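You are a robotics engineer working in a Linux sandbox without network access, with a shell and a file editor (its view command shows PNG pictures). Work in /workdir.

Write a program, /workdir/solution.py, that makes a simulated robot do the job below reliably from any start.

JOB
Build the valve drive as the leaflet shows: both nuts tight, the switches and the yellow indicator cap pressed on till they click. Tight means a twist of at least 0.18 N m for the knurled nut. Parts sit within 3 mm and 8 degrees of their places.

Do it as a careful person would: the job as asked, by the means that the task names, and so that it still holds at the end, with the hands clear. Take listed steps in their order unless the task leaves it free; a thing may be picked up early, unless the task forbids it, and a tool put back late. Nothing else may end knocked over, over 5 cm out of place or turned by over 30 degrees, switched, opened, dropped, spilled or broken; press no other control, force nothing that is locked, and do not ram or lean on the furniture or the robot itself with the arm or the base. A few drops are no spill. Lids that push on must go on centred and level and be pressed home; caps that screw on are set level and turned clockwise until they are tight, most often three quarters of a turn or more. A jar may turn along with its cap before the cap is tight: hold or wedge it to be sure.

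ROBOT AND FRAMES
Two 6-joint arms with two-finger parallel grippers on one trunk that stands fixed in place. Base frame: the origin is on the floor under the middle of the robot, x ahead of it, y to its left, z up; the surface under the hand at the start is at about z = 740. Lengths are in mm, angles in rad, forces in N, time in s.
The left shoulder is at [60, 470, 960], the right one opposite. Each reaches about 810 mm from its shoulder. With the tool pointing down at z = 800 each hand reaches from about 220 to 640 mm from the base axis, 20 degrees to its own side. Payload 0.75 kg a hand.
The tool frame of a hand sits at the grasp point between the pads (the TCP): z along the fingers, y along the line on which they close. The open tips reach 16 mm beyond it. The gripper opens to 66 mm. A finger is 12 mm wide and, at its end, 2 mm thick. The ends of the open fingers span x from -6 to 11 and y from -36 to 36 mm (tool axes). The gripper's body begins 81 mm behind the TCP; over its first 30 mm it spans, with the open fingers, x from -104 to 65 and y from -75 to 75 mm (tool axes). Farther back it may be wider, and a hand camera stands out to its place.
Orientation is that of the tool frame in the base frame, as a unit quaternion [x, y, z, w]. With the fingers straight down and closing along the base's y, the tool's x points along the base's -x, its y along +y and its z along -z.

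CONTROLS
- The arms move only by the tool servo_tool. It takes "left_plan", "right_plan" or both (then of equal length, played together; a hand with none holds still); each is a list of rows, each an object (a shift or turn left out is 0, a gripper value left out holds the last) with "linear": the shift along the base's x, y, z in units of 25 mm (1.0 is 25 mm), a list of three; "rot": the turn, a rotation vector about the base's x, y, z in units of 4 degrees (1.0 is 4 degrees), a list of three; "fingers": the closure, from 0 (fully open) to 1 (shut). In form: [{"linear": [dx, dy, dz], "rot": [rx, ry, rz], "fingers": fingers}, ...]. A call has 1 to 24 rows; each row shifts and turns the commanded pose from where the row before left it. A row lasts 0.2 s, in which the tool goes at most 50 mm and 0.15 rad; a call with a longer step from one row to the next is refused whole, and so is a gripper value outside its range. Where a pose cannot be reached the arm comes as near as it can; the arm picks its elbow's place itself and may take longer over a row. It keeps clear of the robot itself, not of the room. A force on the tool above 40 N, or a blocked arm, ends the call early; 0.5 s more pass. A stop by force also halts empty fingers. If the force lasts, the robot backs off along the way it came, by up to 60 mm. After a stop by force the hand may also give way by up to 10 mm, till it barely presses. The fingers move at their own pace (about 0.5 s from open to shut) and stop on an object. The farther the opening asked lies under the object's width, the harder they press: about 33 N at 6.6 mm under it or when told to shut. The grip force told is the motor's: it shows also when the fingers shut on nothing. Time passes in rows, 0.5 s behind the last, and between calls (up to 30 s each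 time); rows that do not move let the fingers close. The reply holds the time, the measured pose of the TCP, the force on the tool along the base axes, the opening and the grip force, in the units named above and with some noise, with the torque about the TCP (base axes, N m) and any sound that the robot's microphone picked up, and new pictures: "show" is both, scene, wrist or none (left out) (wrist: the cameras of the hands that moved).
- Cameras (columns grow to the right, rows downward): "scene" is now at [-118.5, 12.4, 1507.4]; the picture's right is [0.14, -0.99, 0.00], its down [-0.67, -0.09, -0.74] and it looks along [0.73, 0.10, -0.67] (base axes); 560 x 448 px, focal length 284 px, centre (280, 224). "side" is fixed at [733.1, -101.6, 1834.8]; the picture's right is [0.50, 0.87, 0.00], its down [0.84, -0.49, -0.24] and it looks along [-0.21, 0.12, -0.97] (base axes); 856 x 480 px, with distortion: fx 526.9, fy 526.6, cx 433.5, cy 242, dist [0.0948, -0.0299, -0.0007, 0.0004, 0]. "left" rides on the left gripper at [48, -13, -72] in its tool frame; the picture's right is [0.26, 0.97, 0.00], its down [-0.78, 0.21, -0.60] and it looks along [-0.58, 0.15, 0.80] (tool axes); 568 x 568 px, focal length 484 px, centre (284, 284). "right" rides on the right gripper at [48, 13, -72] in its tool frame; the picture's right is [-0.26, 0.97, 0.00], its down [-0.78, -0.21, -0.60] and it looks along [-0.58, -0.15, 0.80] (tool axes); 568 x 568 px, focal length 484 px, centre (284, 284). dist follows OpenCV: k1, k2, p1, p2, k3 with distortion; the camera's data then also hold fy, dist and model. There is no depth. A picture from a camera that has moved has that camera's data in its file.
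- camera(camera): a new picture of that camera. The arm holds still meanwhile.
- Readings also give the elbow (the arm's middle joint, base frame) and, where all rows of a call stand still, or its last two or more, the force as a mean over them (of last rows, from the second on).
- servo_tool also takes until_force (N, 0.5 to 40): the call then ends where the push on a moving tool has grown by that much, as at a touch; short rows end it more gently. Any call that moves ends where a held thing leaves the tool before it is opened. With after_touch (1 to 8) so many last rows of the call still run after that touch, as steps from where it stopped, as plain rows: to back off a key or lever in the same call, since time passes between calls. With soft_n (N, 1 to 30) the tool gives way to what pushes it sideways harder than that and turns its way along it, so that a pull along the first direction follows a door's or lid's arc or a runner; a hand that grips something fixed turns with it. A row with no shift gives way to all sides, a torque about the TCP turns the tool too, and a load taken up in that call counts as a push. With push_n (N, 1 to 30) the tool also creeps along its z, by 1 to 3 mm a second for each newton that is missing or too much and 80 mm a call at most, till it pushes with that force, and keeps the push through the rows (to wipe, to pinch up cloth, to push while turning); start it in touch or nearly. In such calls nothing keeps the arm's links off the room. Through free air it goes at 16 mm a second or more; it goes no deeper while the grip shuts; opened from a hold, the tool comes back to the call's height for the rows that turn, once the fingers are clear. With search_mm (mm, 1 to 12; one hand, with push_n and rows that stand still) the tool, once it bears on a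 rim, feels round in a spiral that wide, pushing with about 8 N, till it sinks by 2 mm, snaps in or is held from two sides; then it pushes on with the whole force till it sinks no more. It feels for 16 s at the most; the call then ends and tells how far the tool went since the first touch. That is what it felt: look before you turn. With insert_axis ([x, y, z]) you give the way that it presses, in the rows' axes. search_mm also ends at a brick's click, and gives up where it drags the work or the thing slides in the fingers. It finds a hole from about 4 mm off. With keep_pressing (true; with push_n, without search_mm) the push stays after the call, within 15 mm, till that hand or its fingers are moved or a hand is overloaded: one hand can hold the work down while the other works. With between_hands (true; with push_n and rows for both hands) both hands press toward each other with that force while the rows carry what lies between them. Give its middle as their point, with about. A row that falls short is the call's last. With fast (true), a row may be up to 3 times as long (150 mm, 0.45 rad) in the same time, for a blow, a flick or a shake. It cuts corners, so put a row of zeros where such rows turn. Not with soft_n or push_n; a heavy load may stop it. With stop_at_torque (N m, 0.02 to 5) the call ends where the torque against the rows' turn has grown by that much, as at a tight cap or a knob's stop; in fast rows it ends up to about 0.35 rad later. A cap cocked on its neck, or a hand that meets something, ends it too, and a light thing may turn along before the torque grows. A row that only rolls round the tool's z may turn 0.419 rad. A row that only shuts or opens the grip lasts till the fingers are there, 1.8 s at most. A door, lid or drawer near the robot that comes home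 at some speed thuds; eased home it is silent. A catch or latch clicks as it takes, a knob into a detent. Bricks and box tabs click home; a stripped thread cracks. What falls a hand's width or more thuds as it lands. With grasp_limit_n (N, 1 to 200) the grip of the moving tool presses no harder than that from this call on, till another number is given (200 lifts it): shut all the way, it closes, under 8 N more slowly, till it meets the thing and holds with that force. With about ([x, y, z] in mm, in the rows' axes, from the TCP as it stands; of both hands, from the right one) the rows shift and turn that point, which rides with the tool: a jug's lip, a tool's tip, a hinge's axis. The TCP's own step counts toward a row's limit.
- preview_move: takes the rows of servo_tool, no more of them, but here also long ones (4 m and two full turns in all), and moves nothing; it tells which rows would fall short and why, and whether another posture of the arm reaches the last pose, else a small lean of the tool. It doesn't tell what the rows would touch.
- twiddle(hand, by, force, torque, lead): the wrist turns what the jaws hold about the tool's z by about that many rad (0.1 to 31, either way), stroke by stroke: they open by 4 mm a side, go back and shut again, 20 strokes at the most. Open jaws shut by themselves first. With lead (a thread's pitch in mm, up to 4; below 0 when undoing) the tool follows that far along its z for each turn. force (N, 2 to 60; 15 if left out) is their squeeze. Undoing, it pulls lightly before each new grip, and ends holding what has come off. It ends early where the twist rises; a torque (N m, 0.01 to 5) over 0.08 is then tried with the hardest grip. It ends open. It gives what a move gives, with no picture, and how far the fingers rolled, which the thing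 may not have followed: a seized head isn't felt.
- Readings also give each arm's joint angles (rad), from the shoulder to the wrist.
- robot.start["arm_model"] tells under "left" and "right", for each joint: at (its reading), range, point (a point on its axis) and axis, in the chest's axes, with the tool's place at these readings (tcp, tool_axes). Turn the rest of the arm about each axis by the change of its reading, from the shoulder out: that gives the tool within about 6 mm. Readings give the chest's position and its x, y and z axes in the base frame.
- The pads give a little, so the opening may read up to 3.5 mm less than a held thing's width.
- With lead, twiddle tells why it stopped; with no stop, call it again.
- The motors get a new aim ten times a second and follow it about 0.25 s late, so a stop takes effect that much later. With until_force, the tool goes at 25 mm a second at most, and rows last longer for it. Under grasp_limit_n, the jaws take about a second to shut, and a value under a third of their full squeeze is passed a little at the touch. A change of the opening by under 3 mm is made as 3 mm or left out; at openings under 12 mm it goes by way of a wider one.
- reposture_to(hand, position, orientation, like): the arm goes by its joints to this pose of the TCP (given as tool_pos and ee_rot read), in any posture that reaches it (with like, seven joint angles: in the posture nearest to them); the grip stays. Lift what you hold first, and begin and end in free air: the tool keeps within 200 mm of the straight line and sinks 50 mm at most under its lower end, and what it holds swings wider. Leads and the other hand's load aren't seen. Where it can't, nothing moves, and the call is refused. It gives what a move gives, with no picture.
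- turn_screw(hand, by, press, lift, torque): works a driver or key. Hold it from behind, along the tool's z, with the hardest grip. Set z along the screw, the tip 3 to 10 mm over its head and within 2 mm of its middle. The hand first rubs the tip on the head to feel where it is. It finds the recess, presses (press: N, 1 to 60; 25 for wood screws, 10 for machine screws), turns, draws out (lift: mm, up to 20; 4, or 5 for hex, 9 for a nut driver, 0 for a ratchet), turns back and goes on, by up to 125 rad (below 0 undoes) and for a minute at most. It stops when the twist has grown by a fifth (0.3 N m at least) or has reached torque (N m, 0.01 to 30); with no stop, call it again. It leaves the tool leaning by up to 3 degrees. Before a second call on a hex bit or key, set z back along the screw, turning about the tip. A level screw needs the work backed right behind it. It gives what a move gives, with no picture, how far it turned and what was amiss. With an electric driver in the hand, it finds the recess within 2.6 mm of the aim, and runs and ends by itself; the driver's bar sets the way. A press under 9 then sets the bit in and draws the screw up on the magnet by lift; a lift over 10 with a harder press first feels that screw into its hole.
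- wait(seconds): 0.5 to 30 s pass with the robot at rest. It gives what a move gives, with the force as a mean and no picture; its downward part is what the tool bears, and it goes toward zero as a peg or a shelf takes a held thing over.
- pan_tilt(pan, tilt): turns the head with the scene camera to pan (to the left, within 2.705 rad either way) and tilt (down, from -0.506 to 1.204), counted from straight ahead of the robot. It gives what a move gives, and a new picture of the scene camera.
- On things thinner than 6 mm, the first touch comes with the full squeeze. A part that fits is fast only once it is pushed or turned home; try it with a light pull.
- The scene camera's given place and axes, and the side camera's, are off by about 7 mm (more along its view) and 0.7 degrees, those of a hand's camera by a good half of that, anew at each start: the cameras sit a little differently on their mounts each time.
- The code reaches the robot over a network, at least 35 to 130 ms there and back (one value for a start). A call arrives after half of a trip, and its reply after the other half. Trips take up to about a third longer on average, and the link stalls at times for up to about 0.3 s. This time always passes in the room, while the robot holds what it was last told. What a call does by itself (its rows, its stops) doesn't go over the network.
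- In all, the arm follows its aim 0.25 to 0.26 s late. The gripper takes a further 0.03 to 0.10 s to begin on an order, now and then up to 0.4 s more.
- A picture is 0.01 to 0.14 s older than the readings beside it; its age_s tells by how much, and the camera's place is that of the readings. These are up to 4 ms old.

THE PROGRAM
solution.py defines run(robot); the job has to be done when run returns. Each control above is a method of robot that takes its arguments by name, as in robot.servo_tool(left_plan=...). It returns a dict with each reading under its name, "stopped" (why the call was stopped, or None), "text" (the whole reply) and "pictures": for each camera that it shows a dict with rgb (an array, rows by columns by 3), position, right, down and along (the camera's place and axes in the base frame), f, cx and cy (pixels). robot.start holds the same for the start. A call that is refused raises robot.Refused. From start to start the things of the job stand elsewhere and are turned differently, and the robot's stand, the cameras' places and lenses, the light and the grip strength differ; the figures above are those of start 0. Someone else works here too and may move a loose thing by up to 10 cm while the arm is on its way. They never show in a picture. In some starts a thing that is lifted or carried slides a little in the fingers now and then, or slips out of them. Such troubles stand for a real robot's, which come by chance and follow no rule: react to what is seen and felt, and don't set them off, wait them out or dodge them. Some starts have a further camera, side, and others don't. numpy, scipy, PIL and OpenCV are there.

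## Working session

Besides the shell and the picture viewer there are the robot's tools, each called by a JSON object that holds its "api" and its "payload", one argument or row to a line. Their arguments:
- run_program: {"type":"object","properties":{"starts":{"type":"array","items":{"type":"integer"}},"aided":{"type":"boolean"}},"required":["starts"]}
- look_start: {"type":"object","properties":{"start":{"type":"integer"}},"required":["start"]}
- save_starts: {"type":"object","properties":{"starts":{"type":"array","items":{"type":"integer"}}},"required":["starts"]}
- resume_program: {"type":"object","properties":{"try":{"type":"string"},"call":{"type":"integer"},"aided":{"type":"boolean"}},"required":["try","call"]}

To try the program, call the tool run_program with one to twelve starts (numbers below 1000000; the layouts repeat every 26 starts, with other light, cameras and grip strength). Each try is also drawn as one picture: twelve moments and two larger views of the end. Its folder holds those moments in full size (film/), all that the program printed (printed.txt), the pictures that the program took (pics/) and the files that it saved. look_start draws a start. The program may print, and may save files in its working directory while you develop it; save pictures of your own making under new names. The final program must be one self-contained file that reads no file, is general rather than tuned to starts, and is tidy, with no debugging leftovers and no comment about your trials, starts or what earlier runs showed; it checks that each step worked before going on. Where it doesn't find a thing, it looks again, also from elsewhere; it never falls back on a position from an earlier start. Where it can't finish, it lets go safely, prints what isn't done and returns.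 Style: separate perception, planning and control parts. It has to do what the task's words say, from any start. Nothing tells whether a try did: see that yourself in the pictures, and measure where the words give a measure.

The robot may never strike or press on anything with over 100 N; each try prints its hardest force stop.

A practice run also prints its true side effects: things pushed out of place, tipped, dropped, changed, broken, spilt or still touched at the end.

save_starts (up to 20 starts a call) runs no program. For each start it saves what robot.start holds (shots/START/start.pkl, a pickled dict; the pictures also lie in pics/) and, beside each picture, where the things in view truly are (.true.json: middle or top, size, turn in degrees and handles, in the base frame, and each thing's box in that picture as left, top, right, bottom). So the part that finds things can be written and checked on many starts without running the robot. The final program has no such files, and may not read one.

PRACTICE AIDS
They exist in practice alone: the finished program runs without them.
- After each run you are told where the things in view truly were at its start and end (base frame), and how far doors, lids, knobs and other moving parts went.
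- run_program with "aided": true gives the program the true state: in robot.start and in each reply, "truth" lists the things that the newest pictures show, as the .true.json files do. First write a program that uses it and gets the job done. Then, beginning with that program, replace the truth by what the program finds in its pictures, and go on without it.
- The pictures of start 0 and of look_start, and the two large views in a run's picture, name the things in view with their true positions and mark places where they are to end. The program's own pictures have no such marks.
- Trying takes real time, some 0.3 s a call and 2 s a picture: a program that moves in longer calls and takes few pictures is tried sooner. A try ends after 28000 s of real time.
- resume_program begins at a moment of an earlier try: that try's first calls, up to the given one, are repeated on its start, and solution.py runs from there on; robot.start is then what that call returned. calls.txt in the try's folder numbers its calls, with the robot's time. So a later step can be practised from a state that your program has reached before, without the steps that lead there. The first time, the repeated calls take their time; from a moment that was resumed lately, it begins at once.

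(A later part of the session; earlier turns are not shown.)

```bash
cd /workdir; cat src/s45_planning.py
```

```text
from s42_spotting import *  # LINK

# =====================================================================================
# Planning: grasps, chains of regrasps, routes and viewpoints
# =====================================================================================

PICK_GAP, RELEASE_GAP, STROKE_GAP = 4.5, 3.0, 5.0        # between an opened finger and the part
HOOK_GAP = 9.0                           # between a part and the fingers that come down behind it
TOW_LIFT = 10.0                          # of the end by which the plate is towed
OVERHEAD = 22.0                          # between a part that is brought over the casting and its guide
LOOK_BACK = 42.0                         # from a grasp to the pose that looks at it
ROLL_STROKES = (22, 19, 16, 11)          # of the pads that roll a nut down
ROLL_OPENING = 29.0
AMPLE_STROKE = 30 * DEG                  # in a shorter one, the pads may only rock from a corner of the nut onto a flat
TOPPLE = 58 * DEG                        # a gear let go on its edge at this tilt falls flat
LENIENT = 1.22                           # limit of strain for a move that is under way
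REGRASP = 3.0                            # cost of one more move, in units of strain


def grasp_at(point, azimuth, lean, ahead=4.3):
    """The leaning tool pose whose fingertips reach down to a point, and this far past it."""
    R = tool_axes(azimuth, lean)
    past = ahead * np.clip(lean / (45 * DEG), -1, 1) * rot_z(azimuth) @ X
    return pose(point + past + 5 * abs(np.sin(lean)) * Z - R @ TIP, R)


class Grasps:
    """All grasps of a kind of part: tool poses in its frame, by grasp and by symmetric copy."""

    def __init__(self, kind, tumbled):
        count = kind.copies or 36
        copies = np.array([pose(R=rot_z(2 * np.pi * i / count)) for i in range(count)])
        leans = range(-100, 101, 5) if kind is SWITCH else range(-32, 57, 4)
        depths = (4.3, 0.0) if tumbled or kind is SWITCH else (4.3,)
        rows = []
        for order, (azimuths, width, points) in enumerate(kind.holds):
            makeshift = order > 0 and not kind.copies
            for azimuth, lean, (rank, point), ahead in itertools.product(azimuths, leans, enumerate(points), depths):
                cost = (lean / 35) ** 2 + 0.5 * rank + 0.4 * (ahead == 0) + 1.5 * makeshift
                rows.append((grasp_at(point, azimuth * DEG, lean * DEG, ahead), width, cost))
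            # A part that has tumbled is gripped round its waist, from any side.
            waist = width if kind.copies else round(2 * kind.body.cylinders[:, 2].max())
            for azimuth, lean, ahead in itertools.product(azimuths, range(-180, 180, 8), depths * (tumbled and not makeshift)):
                R = tool_axes(azimuth * DEG, lean * DEG)
                rows.append((pose(kind.centre + points[0][1] * Y - R @ (TIP - ahead * Z), R), waist, 2.5 + (ahead == 0)))
        if tumbled and kind is TOP_PLATE:
            rows += [(FLIP @ T, *rest) for T, *rest in rows]
        body_points = gripper_points("left", 0)[1]
        rows = [(copies @ T, *rest) for T, *rest in rows if kind.body.distance(apply(T, body_points)).min() > 8]
        self.poses, self.widths, self.costs = map(np.array, zip(*rows))


grasps_of = functools.lru_cache(None)(Grasps)


def backed_off(tools, distance=LOOK_BACK, upward=1.0):
    """Tool poses moved away from a part: backward, and by this much of that upward."""
    way = upward * Z - tools[..., :3, 2]
    tools = tools.copy()
    tools[..., :3, 3] += distance * way / np.maximum(np.linalg.norm(way, axis=-1, keepdims=True), 1e-6)
    return tools


def centred(in_hand, planned):
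    """Where closing fingers bring a part: the grasp's errors across the fingers are squeezed out."""
    error = gap(in_hand, planned)
    centre = apply(in_hand, apply(inv(planned), TIP))
    T = turned(in_hand, -error[3:] * [1, 0, 1], centre)
    return shifted(T, -centre[1] * Y)


def laid_flat(kind, T):
    """Pose T turned about the part's lowest corner till it lies level; the plate turns about its length only."""
    corners = apply(T, kind.body.corners())
    up = np.sign(T[2, 2]) * unit(Z - T[2, 0] * T[:3, 0]) if kind is TOP_PLATE else Z
    return turned(T, shortest_turn(T[:3, 2], up), corners[np.argmin(corners[:, 2])])


def toppled(kind, T):
    """The pose in which a part comes to rest when it is let go at pose T."""
    falls = kind in GEARS and abs(angle_between(T[:3, 2], Z) - TOPPLE) < DEG
    return laid_flat(kind, T) if falls or (kind is TOP_PLATE and abs(T[2, 1]) > DEG) else T


def as_held(kind, in_hand, T):
    """A resting pose, for the plate rolled so that fingers that hold it askew stay level. It falls flat when let go."""
    roll = wrap(np.arctan2(in_hand[1, 2], in_hand[1, 1]), np.pi)
    if kind is not TOP_PLATE or abs(roll) < 4 * DEG:
        return T
    return shifted(T, 26 * abs(np.sin(roll)) * Z) @ pose(R=rot_x(-roll))


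def guises(part):
    """The poses that a part may be gripped as having, since the closing fingers tilt it a little."""
    poses = [part.pose]
    if 2 * DEG < angle_between(part.pose[:3, 2], Z) < 16 * DEG:
        poses.append(laid_flat(part.kind, part.pose))
    if part.kind is TOP_PLATE and part.pose[2, 3] > BENCH_Z + TRAY_FLOOR + 6.5:
        poses += [part.pose @ pose(R=rot_x(tilt * DEG)) for tilt in (6, -6)]
    return poses


class Transfer:
    """One hand takes the part with a grasp and sets it down, on its seat or on the bench; with no goal, it passes it on."""

    def __init__(self, hand, width, grasp, goal, seated):
        self.hand, self.width, self.grasp, self.goal, self.seated = hand, width, grasp, goal, seated
        self.slant = pose()              # of the pose that the part is taken to have, from the one it has

    def tool(self, part):
        return part.pose @ self.slant @ self.grasp


class Planner:
    def __init__(self, room):
        self.room = room
        self.shunned = []                # (hand, tool pose) at which something has gone wrong

    def strain(self, hand, tools, limit=1.0):
        cost = strain(hand, tools, self.room.calibration.offsets(hand), limit)
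        for T in (T for shunned_hand, T in self.shunned if shunned_hand == hand):
            near = np.linalg.norm(tools[..., :3, 3] - T[:3, 3], axis=-1) < 12
            cost = cost + 2.0 * (near & ((tools[..., :3, :3] * T[:3, :3]).sum((-1, -2)) > 1 + 2 * np.cos(20 * DEG)))
        return cost

    def handling(self, hand, tools, lift, limit):
        """Strain at these poses and behind them; the hand also has to be able to go straight up from them."""
        raised = tools.copy()
        raised[..., 2, 3] += lift
        cost = self.strain(hand, tools, limit) + 0.3 * self.strain(hand, backed_off(tools), limit)
        return np.where(np.linalg.norm(wrist_of(hand, raised), axis=-1) < REACH + 15 * limit - 13, cost, np.inf)

    def crowding(self, hand, tools, width, finger_gap, without, lenient=False):
        """Cost of how near the gripper comes to other things at each of these poses, shut and opened."""
        closing = np.vstack([gripper_points(hand, width + share * finger_gap)[0] for share in (0, 1)])
        fingers = np.vstack([gripper_points(hand, width + 2 * finger_gap)[0], closing[closing[:, 2] > 5]])
        by_fingers = self.room.clearance(spread_out(tools, fingers), without).min(-1)
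        by_body = self.room.clearance(spread_out(tools, gripper_points(hand, width)[1]), without).min(-1)
        cost = (np.maximum(5 - by_fingers, 0) / 2.2) ** 2 + (np.maximum(18 - by_body, 0) / 7) ** 2
        return np.where((by_fingers > 0.6 - lenient) & (by_body > 6 - 2 * lenient), cost, np.inf)

    def efforts(self, hand, part, T, limit, finger_gap=None):
        """Cost of each grasp on the part at pose T; without a finger gap, other things are ignored."""
        grasps = grasps_of(part.kind, part.tumbled)
        tools = T @ grasps.poses
        tips = (spread_out(tools, TIP + np.array([-5 * X, 5 * X]))[..., 2].min(-1)
                - np.abs(tools[..., 2, 1]) * (grasps.widths[:, None] / 2 + PICK_GAP))
        floor = min(self.room.floor(apply(T, part.kind.centre)), apply(T, part.corners)[:, 2].min() + 0.5)
        above = (tips > floor + 0.3) & (tools[..., 2, 2] < -0.45)
        lowest = spread_out(tools[above], OUTERMOST)[..., 2].min(-1) - BENCH_Z - TRAY_FLOOR
        cost = np.full(above.shape, np.inf)
        cost[above] = (self.handling(hand, tools[above], self.room.lift(part, T, OVERHEAD), limit)
                       + np.where(lowest < 7, np.inf, (np.maximum(20 - lowest, 0) / 8) ** 2))
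        if finger_gap is not None:
            for width in np.unique(grasps.widths):
                chosen = np.isfinite(cost) & (grasps.widths == width)[:, None]
                cost[chosen] += self.crowding(hand, tools[chosen], width, finger_gap, part)
        return cost

    def free_spots(self, part, margin):
        """Points of the bench among and before the trays, how much room each has, and that area's sides."""
        room = self.room
        known = [*room.trays.values(), Thing(room.assembly, room.calibration.casting())]
        corners = np.vstack([apply(thing.pose, thing.corners) for thing in known])
        before = apply(room.edge, apply(inv(room.edge), corners) * [0, 1, 1] + 50 * X)
        outline = ConvexHull(np.vstack([corners, before])[:, :2])
        grid = lattice(*(np.arange(a, b, 14) for a, b in zip(outline.min_bound, outline.max_bound)), [BENCH_Z])
        grid = grid[(grid[:, :2] @ outline.equations[:, :2].T + outline.equations[:, 2]).max(-1) < -6]
        room_left = room.clearance(np.stack([grid + z * Z for z in (7, 20, 35)]), part).min(0)
        return grid[room_left > margin], room_left[room_left > margin], outline.equations

    def resting_poses(self, part):
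        """Poses in which the part could be set down, within reach of either hand or both."""
        kind = part.kind
        if kind is TOP_PLATE:
            return self.plate_rests(part)
        lies = kind.lies if part.tumbled or kind in (WHEEL, SWITCH) else kind.lies[:1]
        lies = [lie for lie in lies if lie[2, 2] > -0.95 and abs(lie[2, 0]) < (0.9 if kind is SWITCH else 2)]
        if part.tumbled and kind in GEARS:
            down = rot_y(-TOPPLE) @ -Z
            lies.append(lying(down, kind.centre, ((kind.body.corners() - kind.centre) @ down).max() - 1))
        extent = max(np.linalg.norm(apply(lie, part.corners)[:, :2], axis=1).max() for lie in lies)
        grid, room_left, _ = self.free_spots(part, min(extent + 7, FAR - 1))
        reach = np.array([np.linalg.norm(grid[:, :2] - SHOULDER[hand][:2], axis=1) for hand in HANDS])
        merits = room_left - np.maximum(reach.min(0) - 480, 0) / 10 - np.maximum(330 - grid[:, 0], 0) / 10
        merits = merits - np.maximum(np.vstack([reach.max(0) - 600, reach - 450]), 0) / 10
        poses = []
        for which in (0, 1, 2, 0, 0, 1, 2, 0, 0, 0, 0, 0, 0, 0)[:14 if len(lies) == 1 else 9]:
            if np.isfinite(merits).any():
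                spot = grid[np.argmax(merits[which])]
                merits[:, np.linalg.norm(grid - spot, axis=1) < 50] = -np.inf
                poses += [pose([*spot[:2], self.room.floor(spot)], rot_z(yaw)) @ lie for lie in lies
                          for yaw in np.arange(12 if kind.copies or lie[2, 2] < 0.9 else 1) * np.pi / 6]
        return poses

    def plate_rests(self, plate):
        """Poses in which both long edges of the plate lie firmly on the bench, a tray or its rims."""
        room = self.room
        grid, _, sides = self.free_spots(plate, -FAR)
        poses = np.array([pose(spot, rot_z(yaw)) for spot in grid for yaw in np.arange(12) * np.pi / 12])
        ends = spread_out(poses, lattice((-110, 110), (-26, 26), [0]))[..., :2]
        poses = poses[(ends @ sides[:, :2].T + sides[:, 2]).max((1, 2)) < 70]
        for xs, ys, least in ((range(-100, 101, 50), [0], 27), (range(-110, 111, 11), range(-26, 27, 13), 7)):
            footprints = spread_out(poses, lattice(xs, ys, [TRAY_RIM]))
            poses = poses[room.clearance(footprints, plate, *room.trays.values()).min(-1) > least]
        xs, slopes, rests = np.arange(-114, 115, 2.0), np.arange(-6, 7) * 0.5 * DEG, {}
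        underside = lattice(xs, (-20, 20, -30, -10, 0, 10, 30), [0]).reshape(len(xs), -1, 3)
        for T in np.random.default_rng(0).permutation(poses):
            cell = tuple(np.round(np.r_[T[:2, 3] / 45, 10 * T[:2, 0]]))
            if cell in rests:
                continue
            lifts = room.ground(apply(T, underside)) - slopes[:, None, None] * xs[:, None]
            best = np.argmin(lifts.max((1, 2)))
            touching = lifts[best, :, :2] > lifts[best].max() - 0.7
            if all(touching[np.abs(xs - middle) < 46].any(0).all() for middle in (-61, 61)):
                rests[cell] = pose([*T[:2, 3], lifts[best].max()], T[:3, :3] @ rot_y(-slopes[best]))
        return [T @ pose(R=rot_z(turn)) for T in rests.values() for turn in (0, np.pi)]

    def transfer(self, part, seat):
        """The first move of the cheapest chain that brings the part to its seat, or None."""
        actual = part.pose
        for taken_as in guises(part):
            part.pose = taken_as
            move = self._first_move(part, seat)
            part.pose = actual
            if move:
                move.slant = inv(actual) @ taken_as
                if part.kind is TOP_PLATE:       # which is held by its edges, and keeps its tilt between the fingers
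                    move.slant, move.grasp = pose(), move.slant @ move.grasp
                return move
        return None

    def _easiest(self, hand, part, poses, limit):
        """Cost, width and pose of the grasp that suits the part best at all of these poses."""
        grasps = grasps_of(part.kind, part.tumbled)
        cost = sum(self.efforts(hand, part, T, limit, PICK_GAP) for T in poses) + grasps.costs[:, None]
        index = np.unravel_index(np.argmin(cost), cost.shape)
        return cost[index], grasps.widths[index[0]], grasps.poses[index]

    def _first_move(self, part, seat):
        if part.face_down:
            options = [(hand, *self._easiest(hand, part, [part.pose], 1.13)) for hand in HANDS]
            return cheapest([(cost, Transfer(hand, width, grasp, None, False)) for hand, cost, width, grasp in options])
        best = self._chain(part, [part.pose, seat], 1.0)
        within_reach = any(np.isfinite(self.efforts(hand, part, part.pose, 1.13)).any() for hand in HANDS)
        if within_reach and (best is None or best[0] > 2 * REGRASP):
            poses = [part.pose, seat] + self.resting_poses(part)
            best = self._chain(part, poses, 1.0) or self._chain(part, poses, 1.13)

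    def _chain(self, part, poses, limit):
        """Cost and first move of the cheapest way from pose 0 to pose 1; collisions are tested only as needed."""
        grasps, exact = grasps_of(part.kind, part.tumbled), {}
        starts = poses[:2] + [toppled(part.kind, T) for T in poses[2:]]

        def costs(T, hand, finger_gap=None):
            return self.efforts(hand, part, T, limit, finger_gap).astype(np.float32)

        def table(places):
            return np.array([[costs(T, hand).min(1) + grasps.costs / 2 for hand in HANDS] for T in places], np.float32)
        leave = table(poses)
        take = np.array([row if T is start else table([start])[0] for row, T, start in zip(leave, poses, starts)])
        leave[1] += grasps.costs / 2
        moves = np.array([(leave + row).min((1, 2)) for row in take]) + REGRASP
        while True:
            onward = np.where(np.arange(len(poses)) == 1, 0, np.inf)
            for _ in range(5):
                onward = np.minimum(onward, (moves + onward).min(1))
            if not np.isfinite(onward[0]):
                return None
            legs, a = [], 0
            while a != 1:
                b = int(np.argmin(moves[a] + onward))
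                legs.append((a, b, *np.unravel_index(np.argmin(take[a] + leave[b]), take[a].shape)))
                a = b
            untested = {(i, h) for a, b, h, _ in legs for i in (a, b) if (i, h) not in exact}
            if not untested:
                _, b, h, index = legs[0]
                taken, left = (grasps.poses[index, np.argmin(exact[i, h][index])] for i in (0, b))
                return onward[0], Transfer(HANDS[h], grasps.widths[index], taken, poses[b] @ left @ inv(taken), b == 1)
            for i, h in untested:
                exact[i, h] = costs(poses[i], HANDS[h], RELEASE_GAP if i == 1 else PICK_GAP)
                leave[i, h] = exact[i, h].min(1) + grasps.costs / (1 + (i != 1))
                take[i, h] = leave[i, h] if starts[i] is poses[i] else take[i, h]
                moves[i], moves[:, i] = ((rows + row).min((1, 2)) + REGRASP for rows, row in ((leave, take[i]), (take, leave[i])))

    def meeting(self, giver, taker, plate, in_hand):
        """The pose in the air in which one hand passes the face-down plate to the other, and that one's grasp; or None."""
        taken = apply(inv(in_hand), TIP)[0]
        grasps = np.array([grasp_at((x, 0, -2.5), azimuth, lean * DEG) for x in (taken - 28, taken + 28) if abs(x) < 35
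                           for azimuth in (0, np.pi) for lean in (0, 12, 24)])
        axes = [rot_z(yaw * DEG) @ rot_x(-SIDE[giver] * tilt * DEG) @ rot_z(spin * DEG)
                for yaw, tilt, spin in lattice(range(-40, 41, 20), (70, 90, 110), range(0, 360, 20))]
        poses = np.array([pose(place, R) for place in lattice((340, 390, 440), (-70, 0, 70), (960, 1020)) for R in axes])
        tools = poses[:, None] @ grasps
        cost = (self.strain(giver, poses @ inv(in_hand))[:, None] + self.strain(taker, tools)
                + self.strain(taker, backed_off(tools, 2 * LOOK_BACK, 0)) + 0.3 * np.abs(tools[..., 2, 2]))
        cost[spread_out(poses, plate.corners)[..., 0].min(-1) < BODY_FRONT + 80] = np.inf
        for index in np.argsort(cost, None)[:60]:
            i, g = np.unravel_index(index, cost.shape)
            skin = np.vstack([plate.corners, apply(inv(in_hand), OUTERMOST), apply(grasps[g], OUTERMOST)])
            if np.isfinite(cost[i, g]) and self.room.clearance(apply(poses[i], skin), plate).min() > 22:
                return poses[i], grasps[g]
        return None

    def towing(self, plate):
        """The move that takes the plate by its near end and slides it nearer lengthwise; or None."""
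        options, skin = [], apply(plate.pose, plate.body.points[::3]) + TOW_LIFT / 2 * Z
        for hand, end, length in itertools.product(HANDS, (-1, 1), (70, 45)):
            shift, near_end = end * length * unit(plate.pose[:3, 0] * [1, 1, 0]), pose(65 * end * X)
            before, after = (norm((at - SHOULDER[hand])[:2]) for at in (plate.middle, plate.middle + shift))
            swept = skin + np.linspace(0.2, 1, 7)[:, None, None] * shift
            if 450 < after < before - length / 3 and self.room.clearance(swept, plate, *self.room.trays.values()).min() > 3:
                held_at = plate.pose @ near_end
                cost, width, grasp = self._easiest(hand, plate, [held_at, shifted(held_at, shift + TOW_LIFT * Z)], 1.0)
                options.append((cost + after / 10, Transfer(hand, width, near_end @ grasp, shifted(plate.pose, shift), False)))
        return cheapest(options)

    def slide_cost(self, part, shift):
        """How far off and how cramped a part lies after a slide; infinite if something is in its way."""
        before, after = (min(norm((at - SHOULDER[hand])[:2]) for hand in HANDS) for at in (part.middle, part.middle + shift))
        far = max(after - 500, 0) / 8
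        if part.kind is TOP_PLATE:
            return far if after < before else np.inf
        skin = apply(part.pose, np.vstack([part.corners, part.body.points[::3]]))
        gaps = self.room.clearance(skin + np.linspace(0, 1, 9)[:, None, None] * shift, part).min(1)
        on_bench = apply(inv(self.room.edge), part.middle + shift)[0] > part.kind.radius + 15
        return far + max(15 - gaps[-1], 0) / 2 if on_bench and gaps.min() > min(gaps[0], 2) - 0.7 else np.inf

    def hooking(self, part):
        """The hand, its pose behind a part, its opening and the shift that slides the part nearer or free; or None."""
        options, corners = [], apply(part.pose, part.corners)
        opening = round(min(0.6 * part.kind.radius, 50))
        for turn, length in itertools.product(range(90, 450, 180 if part.kind is TOP_PLATE else 30), (40, 28, 16)):
            back = rot_z(heading(part.pose[:3, 0]) + turn * DEG) @ X
            outcome = self.slide_cost(part, (HOOK_GAP - length) * back)
            behind = part.middle + (((corners - part.middle) @ back).max() + HOOK_GAP + 2) * back
            for aside in (0, -1, 1) if np.isfinite(outcome) else ():
                place = behind + aside * opening / 2 * np.cross(Z, back)
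                track = lattice(range(-length - 8, 13, 2), (-opening / 2, opening / 2), [0]) @ rot_z(-heading(back))
                place[2], heights = self.room.ground(place + track).max(), np.arange(4, 24)
                inside = apply(inv(part.pose), place - 14 * back + heights[:, None] * Z)
                catch = heights[part.body.distance(inside) < 0]
                for hand, lean, farther in itertools.product(HANDS, range(8, 53, 6), (0, 5)) if len(catch) else ():
                    azimuth = bearing(hand, place)
                    R = tool_axes(azimuth + wrap(heading(back) - azimuth, np.pi), lean * DEG)
                    T = pose(place + farther * back + (1.5 + 5 * np.sin(lean * DEG)) * Z - R @ TIP, R)
                    pull = -(length + farther) * back
                    tools = np.array([shifted(T, share * pull) for share in (0, 0.5, 1)])
                    cost = self.handling(hand, tools, 30, 1.0).max()
                    fingers = apply(inv(part.pose) @ T, gripper_points(hand, opening)[0])
                    if np.isfinite(cost) and part.body.distance(fingers).min() > 1:
                        cost += 0.3 * self.crowding(hand, tools, opening, 0, part).max() + (lean / 30) ** 2
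                        cost += outcome + 1.5 * max(7 - catch.max(), 0) + 0.3 * abs(aside) + 0.1 * farther
                        options.append((cost, (hand, T, opening, pull)))
        return cheapest(options)

    def can_grip(self, hand, tool, width, finger_gap, part):
        crowding = self.crowding(hand, tool[None], width, finger_gap, part, True)[0]
        return bool(np.isfinite(self.strain(hand, tool, LENIENT) + crowding))

    def placement(self, hand, part, in_hand, width, goals, finger_gap):
        """Of these poses for a held part and their symmetric copies, the easiest one, or None."""
        copies = part.kind.copies or 72
        goals = np.array([goal @ pose(R=rot_z(2 * np.pi * i / copies)) for goal in goals for i in range(copies)])
        tools = goals @ inv(in_hand)
        cost = self.handling(hand, tools, self.room.lift(part, goals[0], OVERHEAD), LENIENT)
        tips = spread_out(tools, TIP + np.array([-Y, Y]) * width / 2)[..., 2].min(-1)
        cost[(tools[:, 2, 2] > -0.35) | (tips < BENCH_Z - 1)] = np.inf
        easiest = [i for i in np.argsort(cost)[:150] if np.isfinite(cost[i])]
        if not easiest:
            return None
        cost = cost[easiest] + self.crowding(hand, tools[easiest], width, finger_gap, part, True)
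        return goals[easiest[np.argmin(cost)]] if np.isfinite(cost.min()) else None

    def stroke(self, nut, place, longest=300 * DEG):
        """The hand, grasp, clockwise angle and opening of the best stroke for screwing a nut down, or None."""
        best = self._stroke(nut, place, longest, STROKE_GAP, 1.0, 1.0)
        if best is None or best[2] < AMPLE_STROKE:
            best = self._stroke(nut, place, AMPLE_STROKE, RELEASE_GAP, 1.33, 0.4) or best
        return best

    def _stroke(self, nut, place, longest, finger_gap, limit, care):
        count, best = 240, (0.0, None)
        most = round(longest / (2 * np.pi) * count) + 1
        for hand, lean in itertools.product(HANDS, range(0, 69, 4)):
            grasp = grasp_at((4.0 if lean < 14 else 5.0) * Z, 0, lean * DEG)
            grasps = np.array([pose(R=rot_z(-2 * np.pi * i / count)) for i in range(count)]) @ grasp
            tools = place @ grasps
            cost = care * np.maximum(self.strain(hand, tools, limit), 0.5 * self.strain(hand, backed_off(tools), LENIENT))
            easy = cost < 2.4
            if min(easy.sum(), most) * (1 - lean / 130) <= best[0]:
                continue
            cost[~easy] = np.inf
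            cost[easy] += 3 * care * self.crowding(hand, tools[easy], NUT_WIDTH, finger_gap, nut)
            for first in np.flatnonzero(cost < 3):
                run = np.roll(cost, -first)[:most]
                length = int(np.argmax(np.r_[run > 3, True]))
                merit = (length - 1) * (1 - lean / 130) / (1 + care * (0.3 * run[:length].mean() + 0.15 * run[:length].max()))
                if length > 8 and merit > best[0]:
                    best = merit, (hand, grasps[first], 2 * np.pi * (length - 1) / count, NUT_WIDTH + 2 * finger_gap)
        return best[1]

    def rolling(self, nut, place):
        """The hand, its first pose in the nut's frame and its way, to roll a nut between open pads; or None."""
        options = []
        for hand, lean, turn, length in itertools.product(HANDS, range(40, 69, 4), range(-40, 41, 8), ROLL_STROKES):
            azimuth = bearing(hand, place[:3, 3]) + turn * DEG - heading(place[:3, 0])
            R, way = tool_axes(azimuth, lean * DEG), length * rot_z(azimuth) @ X
            first = pose((2.5 + 5 * np.sin(lean * DEG)) * Z - R @ TIP, R)
            tools = place @ np.array([shifted(first, share * way) for share in (0, 0.5, 1)])
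            cost = self.strain(hand, tools, 1.1).max() + ROLL_STROKES[0] / length
            edge_rise = (length - 5 * np.cos(lean * DEG)) * np.tan((79 - lean) * DEG)      # of the pads, at the nut
            if np.isfinite(cost) and edge_rise < 9.5:
                cost += self.crowding(hand, tools, ROLL_OPENING, 5, nut).max()
                options.append((cost + ((lean - 50) / 12) ** 2 + (turn / 30) ** 2, (hand, first, way)))
        return cheapest(options)

    def pressing(self, part):
        """The hand, its pose in the part's frame and its lowest point, to press a part home from above; or None."""
        height, opening, azimuths = PRESSED[part.kind]
        options = []
        for hand, (rank, azimuth), lean in itertools.product(HANDS, enumerate(azimuths), range(-24, 49, 8)):
            R, point = tool_axes(azimuth * DEG, lean * DEG), TIP + 4.5 * np.sign(lean) * X
            T = pose(height * Z - R @ point, R)
            cost = self.handling(hand, part.pose @ T, 8, 1.0)
            if np.isfinite(cost):
                cost += self.crowding(hand, (part.pose @ T)[None], opening, 0, part)[0]
                options.append((cost + (lean / 25) ** 2 + 0.15 * rank * (part.kind is SWITCH), (hand, T, point)))
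        return cheapest(options)

    def lookout(self, hand, tool, opening):
        """A free pose behind a grasp from which to look at it, and the widest free opening there."""
        for distance, upward, wide in itertools.product((LOOK_BACK, 58, 75), (0.35, 1.0), (FULL_OPENING, opening)):
            T = backed_off(tool, distance, upward)
            skin = apply(T, np.vstack(gripper_points(hand, round(wide))))
            if np.isfinite(self.strain(hand, T)) and self.room.clearance(skin).min() > 9:
                return T, wide
        return backed_off(tool), opening

    def viewpoint(self, hand, target, distance, lean=-10 * DEG, turn=0.0, lowest=BENCH_Z + 90):
        """A free tool pose whose camera sees the target past the fingertips, as near as may be to the wish."""
        mount = nominal_mount(hand)[:3, 3]
        aim = mount + distance * unit(np.array([-0.41, -mount[1] / 110, 0.91]))
        wishes = sorted(itertools.product(range(9), (0, -1, 1, -2, 2, -3, 3)), key=lambda w: w[0] + 1.3 * abs(w[1]))
        axes = [tool_axes(bearing(hand, target) + turn + 0.3 * b, lean + 0.13 * a) for a, b in wishes]
        tools = np.array([pose(target - R @ aim, R) for R in axes])
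        points = np.vstack(gripper_points(hand, FULL_OPENING))
        for T in tools[self.strain(hand, tools) < 0.8]:
            skin = apply(T, points)
            if skin[:, 2].min() > lowest and self.room.clearance(skin).min() > 20:
                return T
        return None

    def route(self, hand, start, goal, points, without):
        """Joint angles of a way on which these points of the tool pass over everything, or None."""
        offsets = self.room.calibration.offsets(hand)

        def lowest_clearance(a, b):
            count = int(np.abs(b - a).max() / 0.03) + 2
            skin = spread_out(np.array([forward(hand, q + offsets) for q in np.linspace(a, b, count)]), points)
            return np.minimum(self.room.clearance(skin, without), skin[..., 2] - BENCH_Z - TRAY_FLOOR).min(1)

        def raised(q, height):
            T = forward(hand, q + offsets)
            wrist = wrist_of(hand, T)
            lift = (height - apply(T, TIP)[2]) / norm(wrist[:2])
            return inverse(hand, shifted(T, rot(unit(np.cross(wrist, Z)) * lift) @ wrist - wrist)) - offsets
        straight = lowest_clearance(start, goal)
        if straight.min() >= min(22, straight[0] - 1, straight[-1] - 1) and np.median(straight) >= 22:
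            return [goal]
        top = max(apply(forward(hand, q + offsets), TIP)[2] for q in (start, goal))
        for lift in (0, 20, 40, 65, 95, 130, 170, 220, 280):
            a, b = raised(start, top + lift), raised(goal, top + lift)
            if lowest_clearance(a, b).min() >= 22:
                return [a, b, goal]
        return None
```

```bash
cd /workdir; cat src/s60_handling.py; cat src/s70_building.py
```

```text
from s55_eyes import *  # LINK

# =====================================================================================
# Control: picking parts up, setting them down and guiding them onto their seats
# =====================================================================================

HOVER = 5.0              # between a held part and the top of its guide


class Handler:
    def __init__(self, eyes):
        self.eyes, self.planner = eyes, eyes.planner
        self.room, self.calibration = eyes.room, eyes.calibration
        self.picked_at = None
        self.misses = 0                  # how often in a row the fingers have not got hold of a part
        self.balks = 0                   # how often in a row a part has not come down where it was to stand

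    def take_hold(self, part, transfer):
        """Look at the part from behind the grasp and grip it."""
        arm, width = self.eyes.use(transfer.hand), transfer.width
        opening = min(width + 2 * PICK_GAP, FULL_OPENING)
        for _ in range(3):
            planned = transfer.tool(part)
            arm.travel(*self.planner.lookout(arm.hand, planned, opening))
            if not self.eyes.inspect(self.eyes.snap(arm), part):
                self.fail(arm, planned, "the %s is not where it was" % part.kind.name)
            tool = transfer.tool(part)
            log("look", gap(tool, planned) * [1, 1, 1, 57, 57, 57], part.quality)  # LINK
            if not self.planner.can_grip(arm.hand, tool, width, PICK_GAP, part):
                raise Setback("the %s cannot be gripped as planned" % part.kind.name)
            if norm(gap(tool, planned)[:3]) < 9:
                break
        self.misses += 1
        self.close_on(arm, part, transfer, opening)
        self.picked_at, self.misses = arm.tool, 0
        return arm

    def close_on(self, arm, part, transfer, opening, upward=1.0):
        """Put the fingers round a part that has just been seen, and shut them."""
        tool, width = transfer.tool(part), transfer.width
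        arm.move(backed_off(tool, 30, upward), opening=opening)
        if not (arm.move(tool, 12) and arm.settle(tool, side=1.3, height=1.0, turn=1.5 * DEG)):
            off = apply(arm.tool, TIP) - apply(tool, TIP)
            if arm.stopped or off[2] > 2.3 or norm(off[:2]) > 2.8 + part.kind.radius / 50:
                log("at grasp", gap(arm.tool, tool) * [1, 1, 1, 57, 57, 57], arm.force, arm.stopped or "")  # LINK
                arm.move(backed_off(tool, upward=upward))
                self.fail(arm, tool, "the fingers did not get round the %s" % part.kind.name)
        in_hand = inv(arm.tool) @ part.pose
        arm.grip(0)
        log("closed", arm.opening, width, gap(arm.tool, tool) * [1, 1, 1, 57, 57, 57])  # LINK
        if not width - 4 < arm.opening < width + 0.3:
            arm.grip(opening)
            arm.move(backed_off(tool, upward=upward))
            self.fail(arm, tool, "the fingers did not close on the %s" % part.kind.name)
        arm.held, arm.width, part.fast = part, width, False
        arm.in_hand = arm.gripped = centred(in_hand, inv(transfer.grasp))

    def pick(self, part, transfer):
        arm = self.take_hold(part, transfer)
        arm.move(shifted(arm.tool, self.room.lift(part, part.pose, HOVER) * Z), 12)
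        self.eyes.check_hold(arm, self.eyes.snap(arm))
        return arm

    def fail(self, arm, tool, reason):
        self.planner.shunned.append((arm.hand, tool))
        raise Setback(reason)

    def release(self, arm, finger_gap):
        """Open the fingers and go back to where the part can be seen."""
        part, opening = arm.held, min(arm.width + 2 * finger_gap, FULL_OPENING)
        part.pose, arm.held = arm.tool @ arm.in_hand, None
        arm.grip(opening)
        T, wide = self.planner.lookout(arm.hand, arm.tool, opening)
        arm.move(T, 14)
        if wide > opening:
            arm.grip(wide)

    def placement(self, arm, goals, finger_gap):
        return self.planner.placement(arm.hand, arm.held, arm.in_hand, arm.width, goals, finger_gap)

    def rest_among(self, arm, goals):
        return self.placement(arm, [as_held(arm.held.kind, arm.in_hand, goal) for goal in goals], PICK_GAP)

    def set_down(self, arm, goals):
        """Stand the held part in one of these poses, or else back where it came from."""
        part = arm.held
        for _ in range(3):
            goal, gripped = self.rest_among(arm, goals), arm.gripped
            if goal is None:
                goal = self.rest_among(arm, self.planner.resting_poses(part))
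            tool = self.picked_at if goal is None else goal @ inv(arm.in_hand)
            arm.travel(shifted(tool, 22 * Z))
            self.eyes.check_hold(arm, self.eyes.snap(arm))
            if arm.gripped is gripped:
                break
        tool = tool if goal is None else goal @ inv(arm.in_hand)
        arm.move(shifted(tool, 5 * Z), 10)
        for depth in (1.5, 4.0, 6.5):
            arm.move(shifted(tool, -depth * Z), 4, free=False)
            log("down", depth, gap(arm.tool, tool) * [1, 1, 1, 57, 57, 57])  # LINK
            if arm.stopped or arm.tool[2, 3] > tool[2, 3] - depth + 1.5:
                break
        self.balks = self.balks + 1 if arm.tool[2, 3] > tool[2, 3] + 7 else 0
        if 0 < self.balks < 3:
            self.fail(arm, tool, "the %s did not come down to the bench" % part.kind.name)
        self.release(arm, PICK_GAP)
        part.pose = toppled(part.kind, part.pose if goal is None else goal)
        self.eyes.inspect(self.eyes.snap(arm), part)

    def turn_over(self, giver):
        """Pass the face-down plate to the other hand, which takes it from its top face and lays it down."""
        plate, taker, lay = giver.held, giver.other, self.picked_at @ giver.in_hand
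        plan = self.planner.meeting(giver.hand, taker.hand, plate, giver.in_hand)
        if plan is None:
            raise Setback("the hands cannot meet to turn the top plate over")
        place, grasp = plan
        transfer = Transfer(taker.hand, giver.width, grasp, None, False)
        giver.travel(place @ inv(giver.in_hand))
        try:
            taker.travel(backed_off(transfer.tool(plate), 2 * LOOK_BACK, 0), FULL_OPENING)
            plate.pose = giver.tool @ giver.in_hand
            self.eyes.sight_offered(taker, plate, 7.0)
            taker.move(backed_off(transfer.tool(plate), LOOK_BACK, 0))
            self.eyes.sight_offered(taker, plate, 2.5)
            self.close_on(taker, plate, transfer, FULL_OPENING, 0.0)
        except Setback:
            self.eyes.park(taker)
            raise
        giver.held, self.picked_at = None, lay @ FLIP @ inv(taker.in_hand)
        giver.grip(FULL_OPENING)
        giver.move(backed_off(giver.tool, 2 * LOOK_BACK, 0), 14)
        self.eyes.park(giver)
        self.eyes.check_hold(taker, self.eyes.snap(taker))
        self.set_down(taker, self.planner.resting_poses(plate))

    def tow(self, plate, transfer):
        arm = self.take_hold(plate, transfer)
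        start, shift = arm.tool, (transfer.goal[:3, 3] - plate.pose[:3, 3]) * [1, 1, 0]
        for step in (TOW_LIFT * Z, shift + TOW_LIFT * Z, shift + 2 * Z):
            if not arm.move(shifted(start, step), 8, free=False):
                break
        self.release(arm, PICK_GAP)

    def drag(self, part):
        """Slide a part a little nearer or into the open; False if there is no way."""
        self.misses = 0
        if not self.eyes.examine(part):
            raise Setback("the %s is not where it was" % part.kind.name)
        towing = self.planner.towing(part) if part.kind is TOP_PLATE else None
        if towing:
            log("tow", towing.hand, towing.goal[:3, 3] - part.pose[:3, 3], apply(towing.grasp, TIP))  # LINK
            self.tow(part, towing)
        elif not self.hook(part):
            return False
        self.room.lose(part)             # it has turned and tilted on its way, so it has to be found anew
        self.room.trays[part.kind.side].quality = 0.0
        return True

    def hook(self, part):
        """Draw a part along with the fingertips behind it; False if there is no way."""
        plan = self.planner.hooking(part)
        if plan is None:
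            return False
        hand, tool, opening, pull = plan
        arm = self.eyes.use(hand)
        arm.travel(shifted(tool, 30 * Z), opening)
        log("drag", hand, angle_between(tool[:3, 2], -Z) / DEG, pull)  # LINK
        if arm.move(tool, 10):
            arm.settle(tool, side=3.0, height=1.5, turn=3 * DEG)
        if arm.stopped or norm(apply(arm.tool, TIP) - apply(tool, TIP)) > 5:
            arm.move(shifted(tool, 30 * Z))
            self.fail(arm, tool, "the fingers did not get behind the %s" % part.kind.name)
        arm.move(shifted(tool, pull), 6, free=False)
        slid = (arm.tool[:3, 3] - tool[:3, 3]) @ unit(pull) - HOOK_GAP
        part.pose = shifted(part.pose, max(slid, 0) * unit(pull))
        arm.move(shifted(arm.tool, -4 * unit(pull)), 6, free=False)
        arm.move(shifted(arm.tool, 30 * Z), 12)
        return True

    def over(self, arm, rest, height):
        """The tool's pose with the held part at this height over its place (casting's frame)."""
        return self.calibration.casting() @ shifted(rest, (height - rest[2, 3]) * Z) @ inv(arm.in_hand)

    def overhead(self, step):
        """The height at which a part is carried over the casting."""
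        return max(self.room.top() + 12, step.entries[0] + OVERHEAD)

    def height(self, arm):
        return self.room.on_casting(arm.tool @ arm.in_hand)[2, 3]

    def look_down(self, arm):
        picture = self.eyes.snap(arm)
        self.eyes.check_hold(arm, picture)
        self.calibration.loosen(0.4)
        return self.eyes.learn_casting(picture)

    def bring_over(self, arm, step):
        """Carry the held part to high over its seat; the pose (casting's frame) in which it is to be put on."""
        for _ in range(4):
            goal, gripped = self.placement(arm, [self.calibration.casting() @ step.rest], RELEASE_GAP), arm.gripped
            if goal is None:
                raise Setback("the %s cannot be put on as it is held" % step.kind.name)
            rest = self.room.on_casting(goal)
            arm.travel(self.over(arm, rest, self.overhead(step)))
            self.look_down(arm)
            if arm.gripped is gripped:
                break
        return rest

    def lower(self, arm, rest, height, stride, free=False):
        arm.move(self.over(arm, rest, height), stride, free=free)
        log("lower", height - rest[2, 3], gap(self.room.on_casting(arm.tool @ arm.in_hand), rest) * [1, 1, 1, 57, 57, 57], arm.force, arm.stopped or "")  # LINK

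    def thread(self, arm, step, rest, leeway):
        """Lower the held part onto its guides, helping it in where it catches; False if it stays caught."""
        floor, foot = rest[2, 3], arm.in_hand[:3, 3]
        stages = [(max(entry - 7, floor - 2), (entry - 1.5 + max(entry - 7, floor)) / 2, 4) for entry in step.entries]
        if step.entries[-1] > floor + 20:
            stages.append((step.entries[-1] - 15, step.entries[-1] - 11, 6))
        for height, passed, stride in stages + [(floor - 2, floor + 2.5, 8)]:
            if self.height(arm) > height + 2.8:
                self.lower(arm, rest, height, stride)
            if self.height(arm) > passed + leeway:
                arm.push(-8 * Z, foot)
                log("helped", gap(self.room.on_casting(arm.tool @ arm.in_hand), rest) * [1, 1, 1, 57, 57, 57], arm.force)  # LINK
                if self.height(arm) > passed + leeway:
                    return False
        return True

    def put_on(self, arm, step):
        """Guide the held part onto its place, trying anew beside where it catches. It stays in the fingers."""
        rest, gripped, hover = self.bring_over(arm, step), arm.gripped, step.entries[0] + HOVER
        for attempt in range(8):
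            aimed = shifted(rest, (0, 0, 1.0, 1.0, 1.0, 1.8, 1.8, 1.8)[attempt] * rot_z(2.2 * attempt) @ X)
            self.lower(arm, aimed, hover + 1, 10, True)
            if self.height(arm) > hover + 8:
                self.lower(arm, aimed, hover + 1, 10)
            blocked, in_view = self.height(arm) > hover + 8, self.look_down(arm)
            slipped = arm.gripped is not gripped and norm(gap(self.over(arm, rest, hover), arm.tool)[3:]) > 5 * DEG
            if not (blocked or slipped):
                arm.settle(self.over(arm, aimed, hover), arm.in_hand[:3, 3], side=1.0, height=2.5)
                log("aim", attempt, gap(self.room.on_casting(arm.tool @ arm.in_hand), rest) * [1, 1, 1, 57, 57, 57])  # LINK
                arm.clicked = False
                done = self.thread(arm, step, aimed, 0.2 * attempt)
                self.calibration.loosen(0.5)
                if done:
                    return
                self.lower(arm, aimed, hover + 6, 10)
                arm.sync()
            stuck = blocked or attempt in (2, 5, 7)
            if stuck or slipped or not in_view:
                log("anew", blocked, slipped, in_view)  # LINK
                self.lower(arm, self.room.on_casting(arm.tool @ arm.in_hand), self.overhead(step), 12, True)
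                if stuck:
                    self.planner.shunned.append((arm.hand, self.over(arm, rest, rest[2, 3])))
                if stuck or not in_view:
                    self.eyes.relocate_casting(arm.hand)
                rest, gripped = self.bring_over(arm, step), arm.gripped
        self.fail(arm, self.over(arm, rest, rest[2, 3]), "the %s does not go onto its seat" % step.kind.name)

    def free_hands(self):
        """Set down what is held, and take the fingers up out of whatever they are near."""
        for arm in self.eyes.arms.values():
            if arm.held:
                arm.move(shifted(arm.tool, self.room.lift(arm.held, arm.held.pose, HOVER) * Z), 12)
                self.set_down(arm, self.planner.resting_poses(arm.held))
            elif self.room.clearance(apply(arm.tool, arm.skin(arm.opening))).min() < 8:
                if arm.opening < FULL_OPENING - 1 and self.room.clearance(apply(arm.tool, arm.skin(arm.opening))).min() < 1:
                    arm.grip(arm.opening + 2 * RELEASE_GAP)
                arm.move(backed_off(arm.tool), 14)
from s65_fastening import *  # LINK

# =====================================================================================
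# The job, step by step
# =====================================================================================

MOST_MOVES = 20          # for one step of the leaflet


class Builder:
    def __init__(self, robot):
        self.room = Room(Calibration())
        self.planner = Planner(self.room)
        self.arms = both_arms(robot, self.planner)
        self.eyes = Eyes(robot, self.arms, self.planner)
        self.handler, self.fastener = Handler(self.eyes), Fastener(self.eyes)

    def candidates(self, step):
        """The parts that could serve for the step, the nearest to its seat first."""
        room, kind = self.room, step.kind
        if kind in room.lost or not room.of_kind(kind):
            self.eyes.find(kind)
        if not room.of_kind(kind):
            raise Setback("the %s was not found" % kind.name)
        return sorted(room.of_kind(kind), key=lambda part: norm(room.on_casting(part.pose)[:3, 3] - step.seat[:3, 3]))

    def bring(self, step, parts):
        """Move one of the parts onto the step's seat, or to where a better grasp can be had."""
        if self.handler.misses >= 3 and self.handler.drag(parts[0]):
            return
        for part in parts:
            transfer = self.planner.transfer(part, self.room.calibration.casting() @ step.rest)
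            if transfer:
                break
        else:
            if self.handler.drag(parts[0]):
                return
            self.room.lose(parts[0])
            raise Setback("no hand can bring the %s to its seat" % step.kind.name)
        log("transfer", transfer.hand, transfer.seated, "lean", angle_between(transfer.tool(part)[:3, 2], -Z) / DEG, part.middle)  # LINK
        arm = self.handler.pick(part, transfer)
        if transfer.goal is None:
            self.handler.turn_over(arm)
        elif not transfer.seated:
            self.handler.set_down(arm, [transfer.goal])
        else:
            self.handler.put_on(arm, step)
            if part.kind in PRESSED:
                self.fastener.press_held(arm)
            self.handler.release(arm, RELEASE_GAP)
            part.pose = self.room.calibration.casting() @ (step.seat if part.fast else step.rest)

    def advance(self, step):
        """Make the next move of a step; True once the step is seen to be done."""
        room, parts = self.room, self.candidates(step)
        part, place = parts[0], room.on_casting(parts[0].pose)
        if not part.threaded:
            if not step.holds(place):
                self.bring(step, parts)
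                return False
            if not self.eyes.check_on_casting(part, step):
                raise Setback("the %s is not in its place" % part.kind.name)
        if part.kind is NUT and not part.fast:
            self.fastener.tighten(step, part)
        elif part.kind in PRESSED and not part.fast:
            self.fastener.press(step, part)
        else:
            room.fit(step, part)
        return step in room.fitted

    def carry_out(self, step):
        reason, upset = "the %s does not stay in its place" % step.kind.name, False
        log("==", step.kind.name)  # LINK
        for _ in range(MOST_MOVES):
            try:
                self.handler.free_hands()
                if upset:
                    upset = False
                    self.eyes.relocate_casting()
                if self.advance(step):
                    return
            except Setback as setback:
                reason, upset = str(setback), True
                log("SETBACK", reason)  # LINK
        raise Setback(reason)

    def withdraw(self):
        """Leave both hands empty and clear of the work."""
        for _ in range(3):
            try:
                self.handler.free_hands()
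                for arm in self.arms.values():
                    self.eyes.park(arm)
                return
            except Setback as setback:
                print("While withdrawing:", setback)

    def build(self):
        try:
            self.eyes.survey()
            for step in STEPS:
                self.carry_out(step)
        except Setback as setback:
            print("Stopped:", setback)
        finally:
            self.withdraw()
        undone = [step.kind.name for step in STEPS if step not in self.room.fitted]
        print("Not done: " + ", ".join(undone) if undone else "The valve drive is built.")


def run(robot):
    Builder(robot).build()
```

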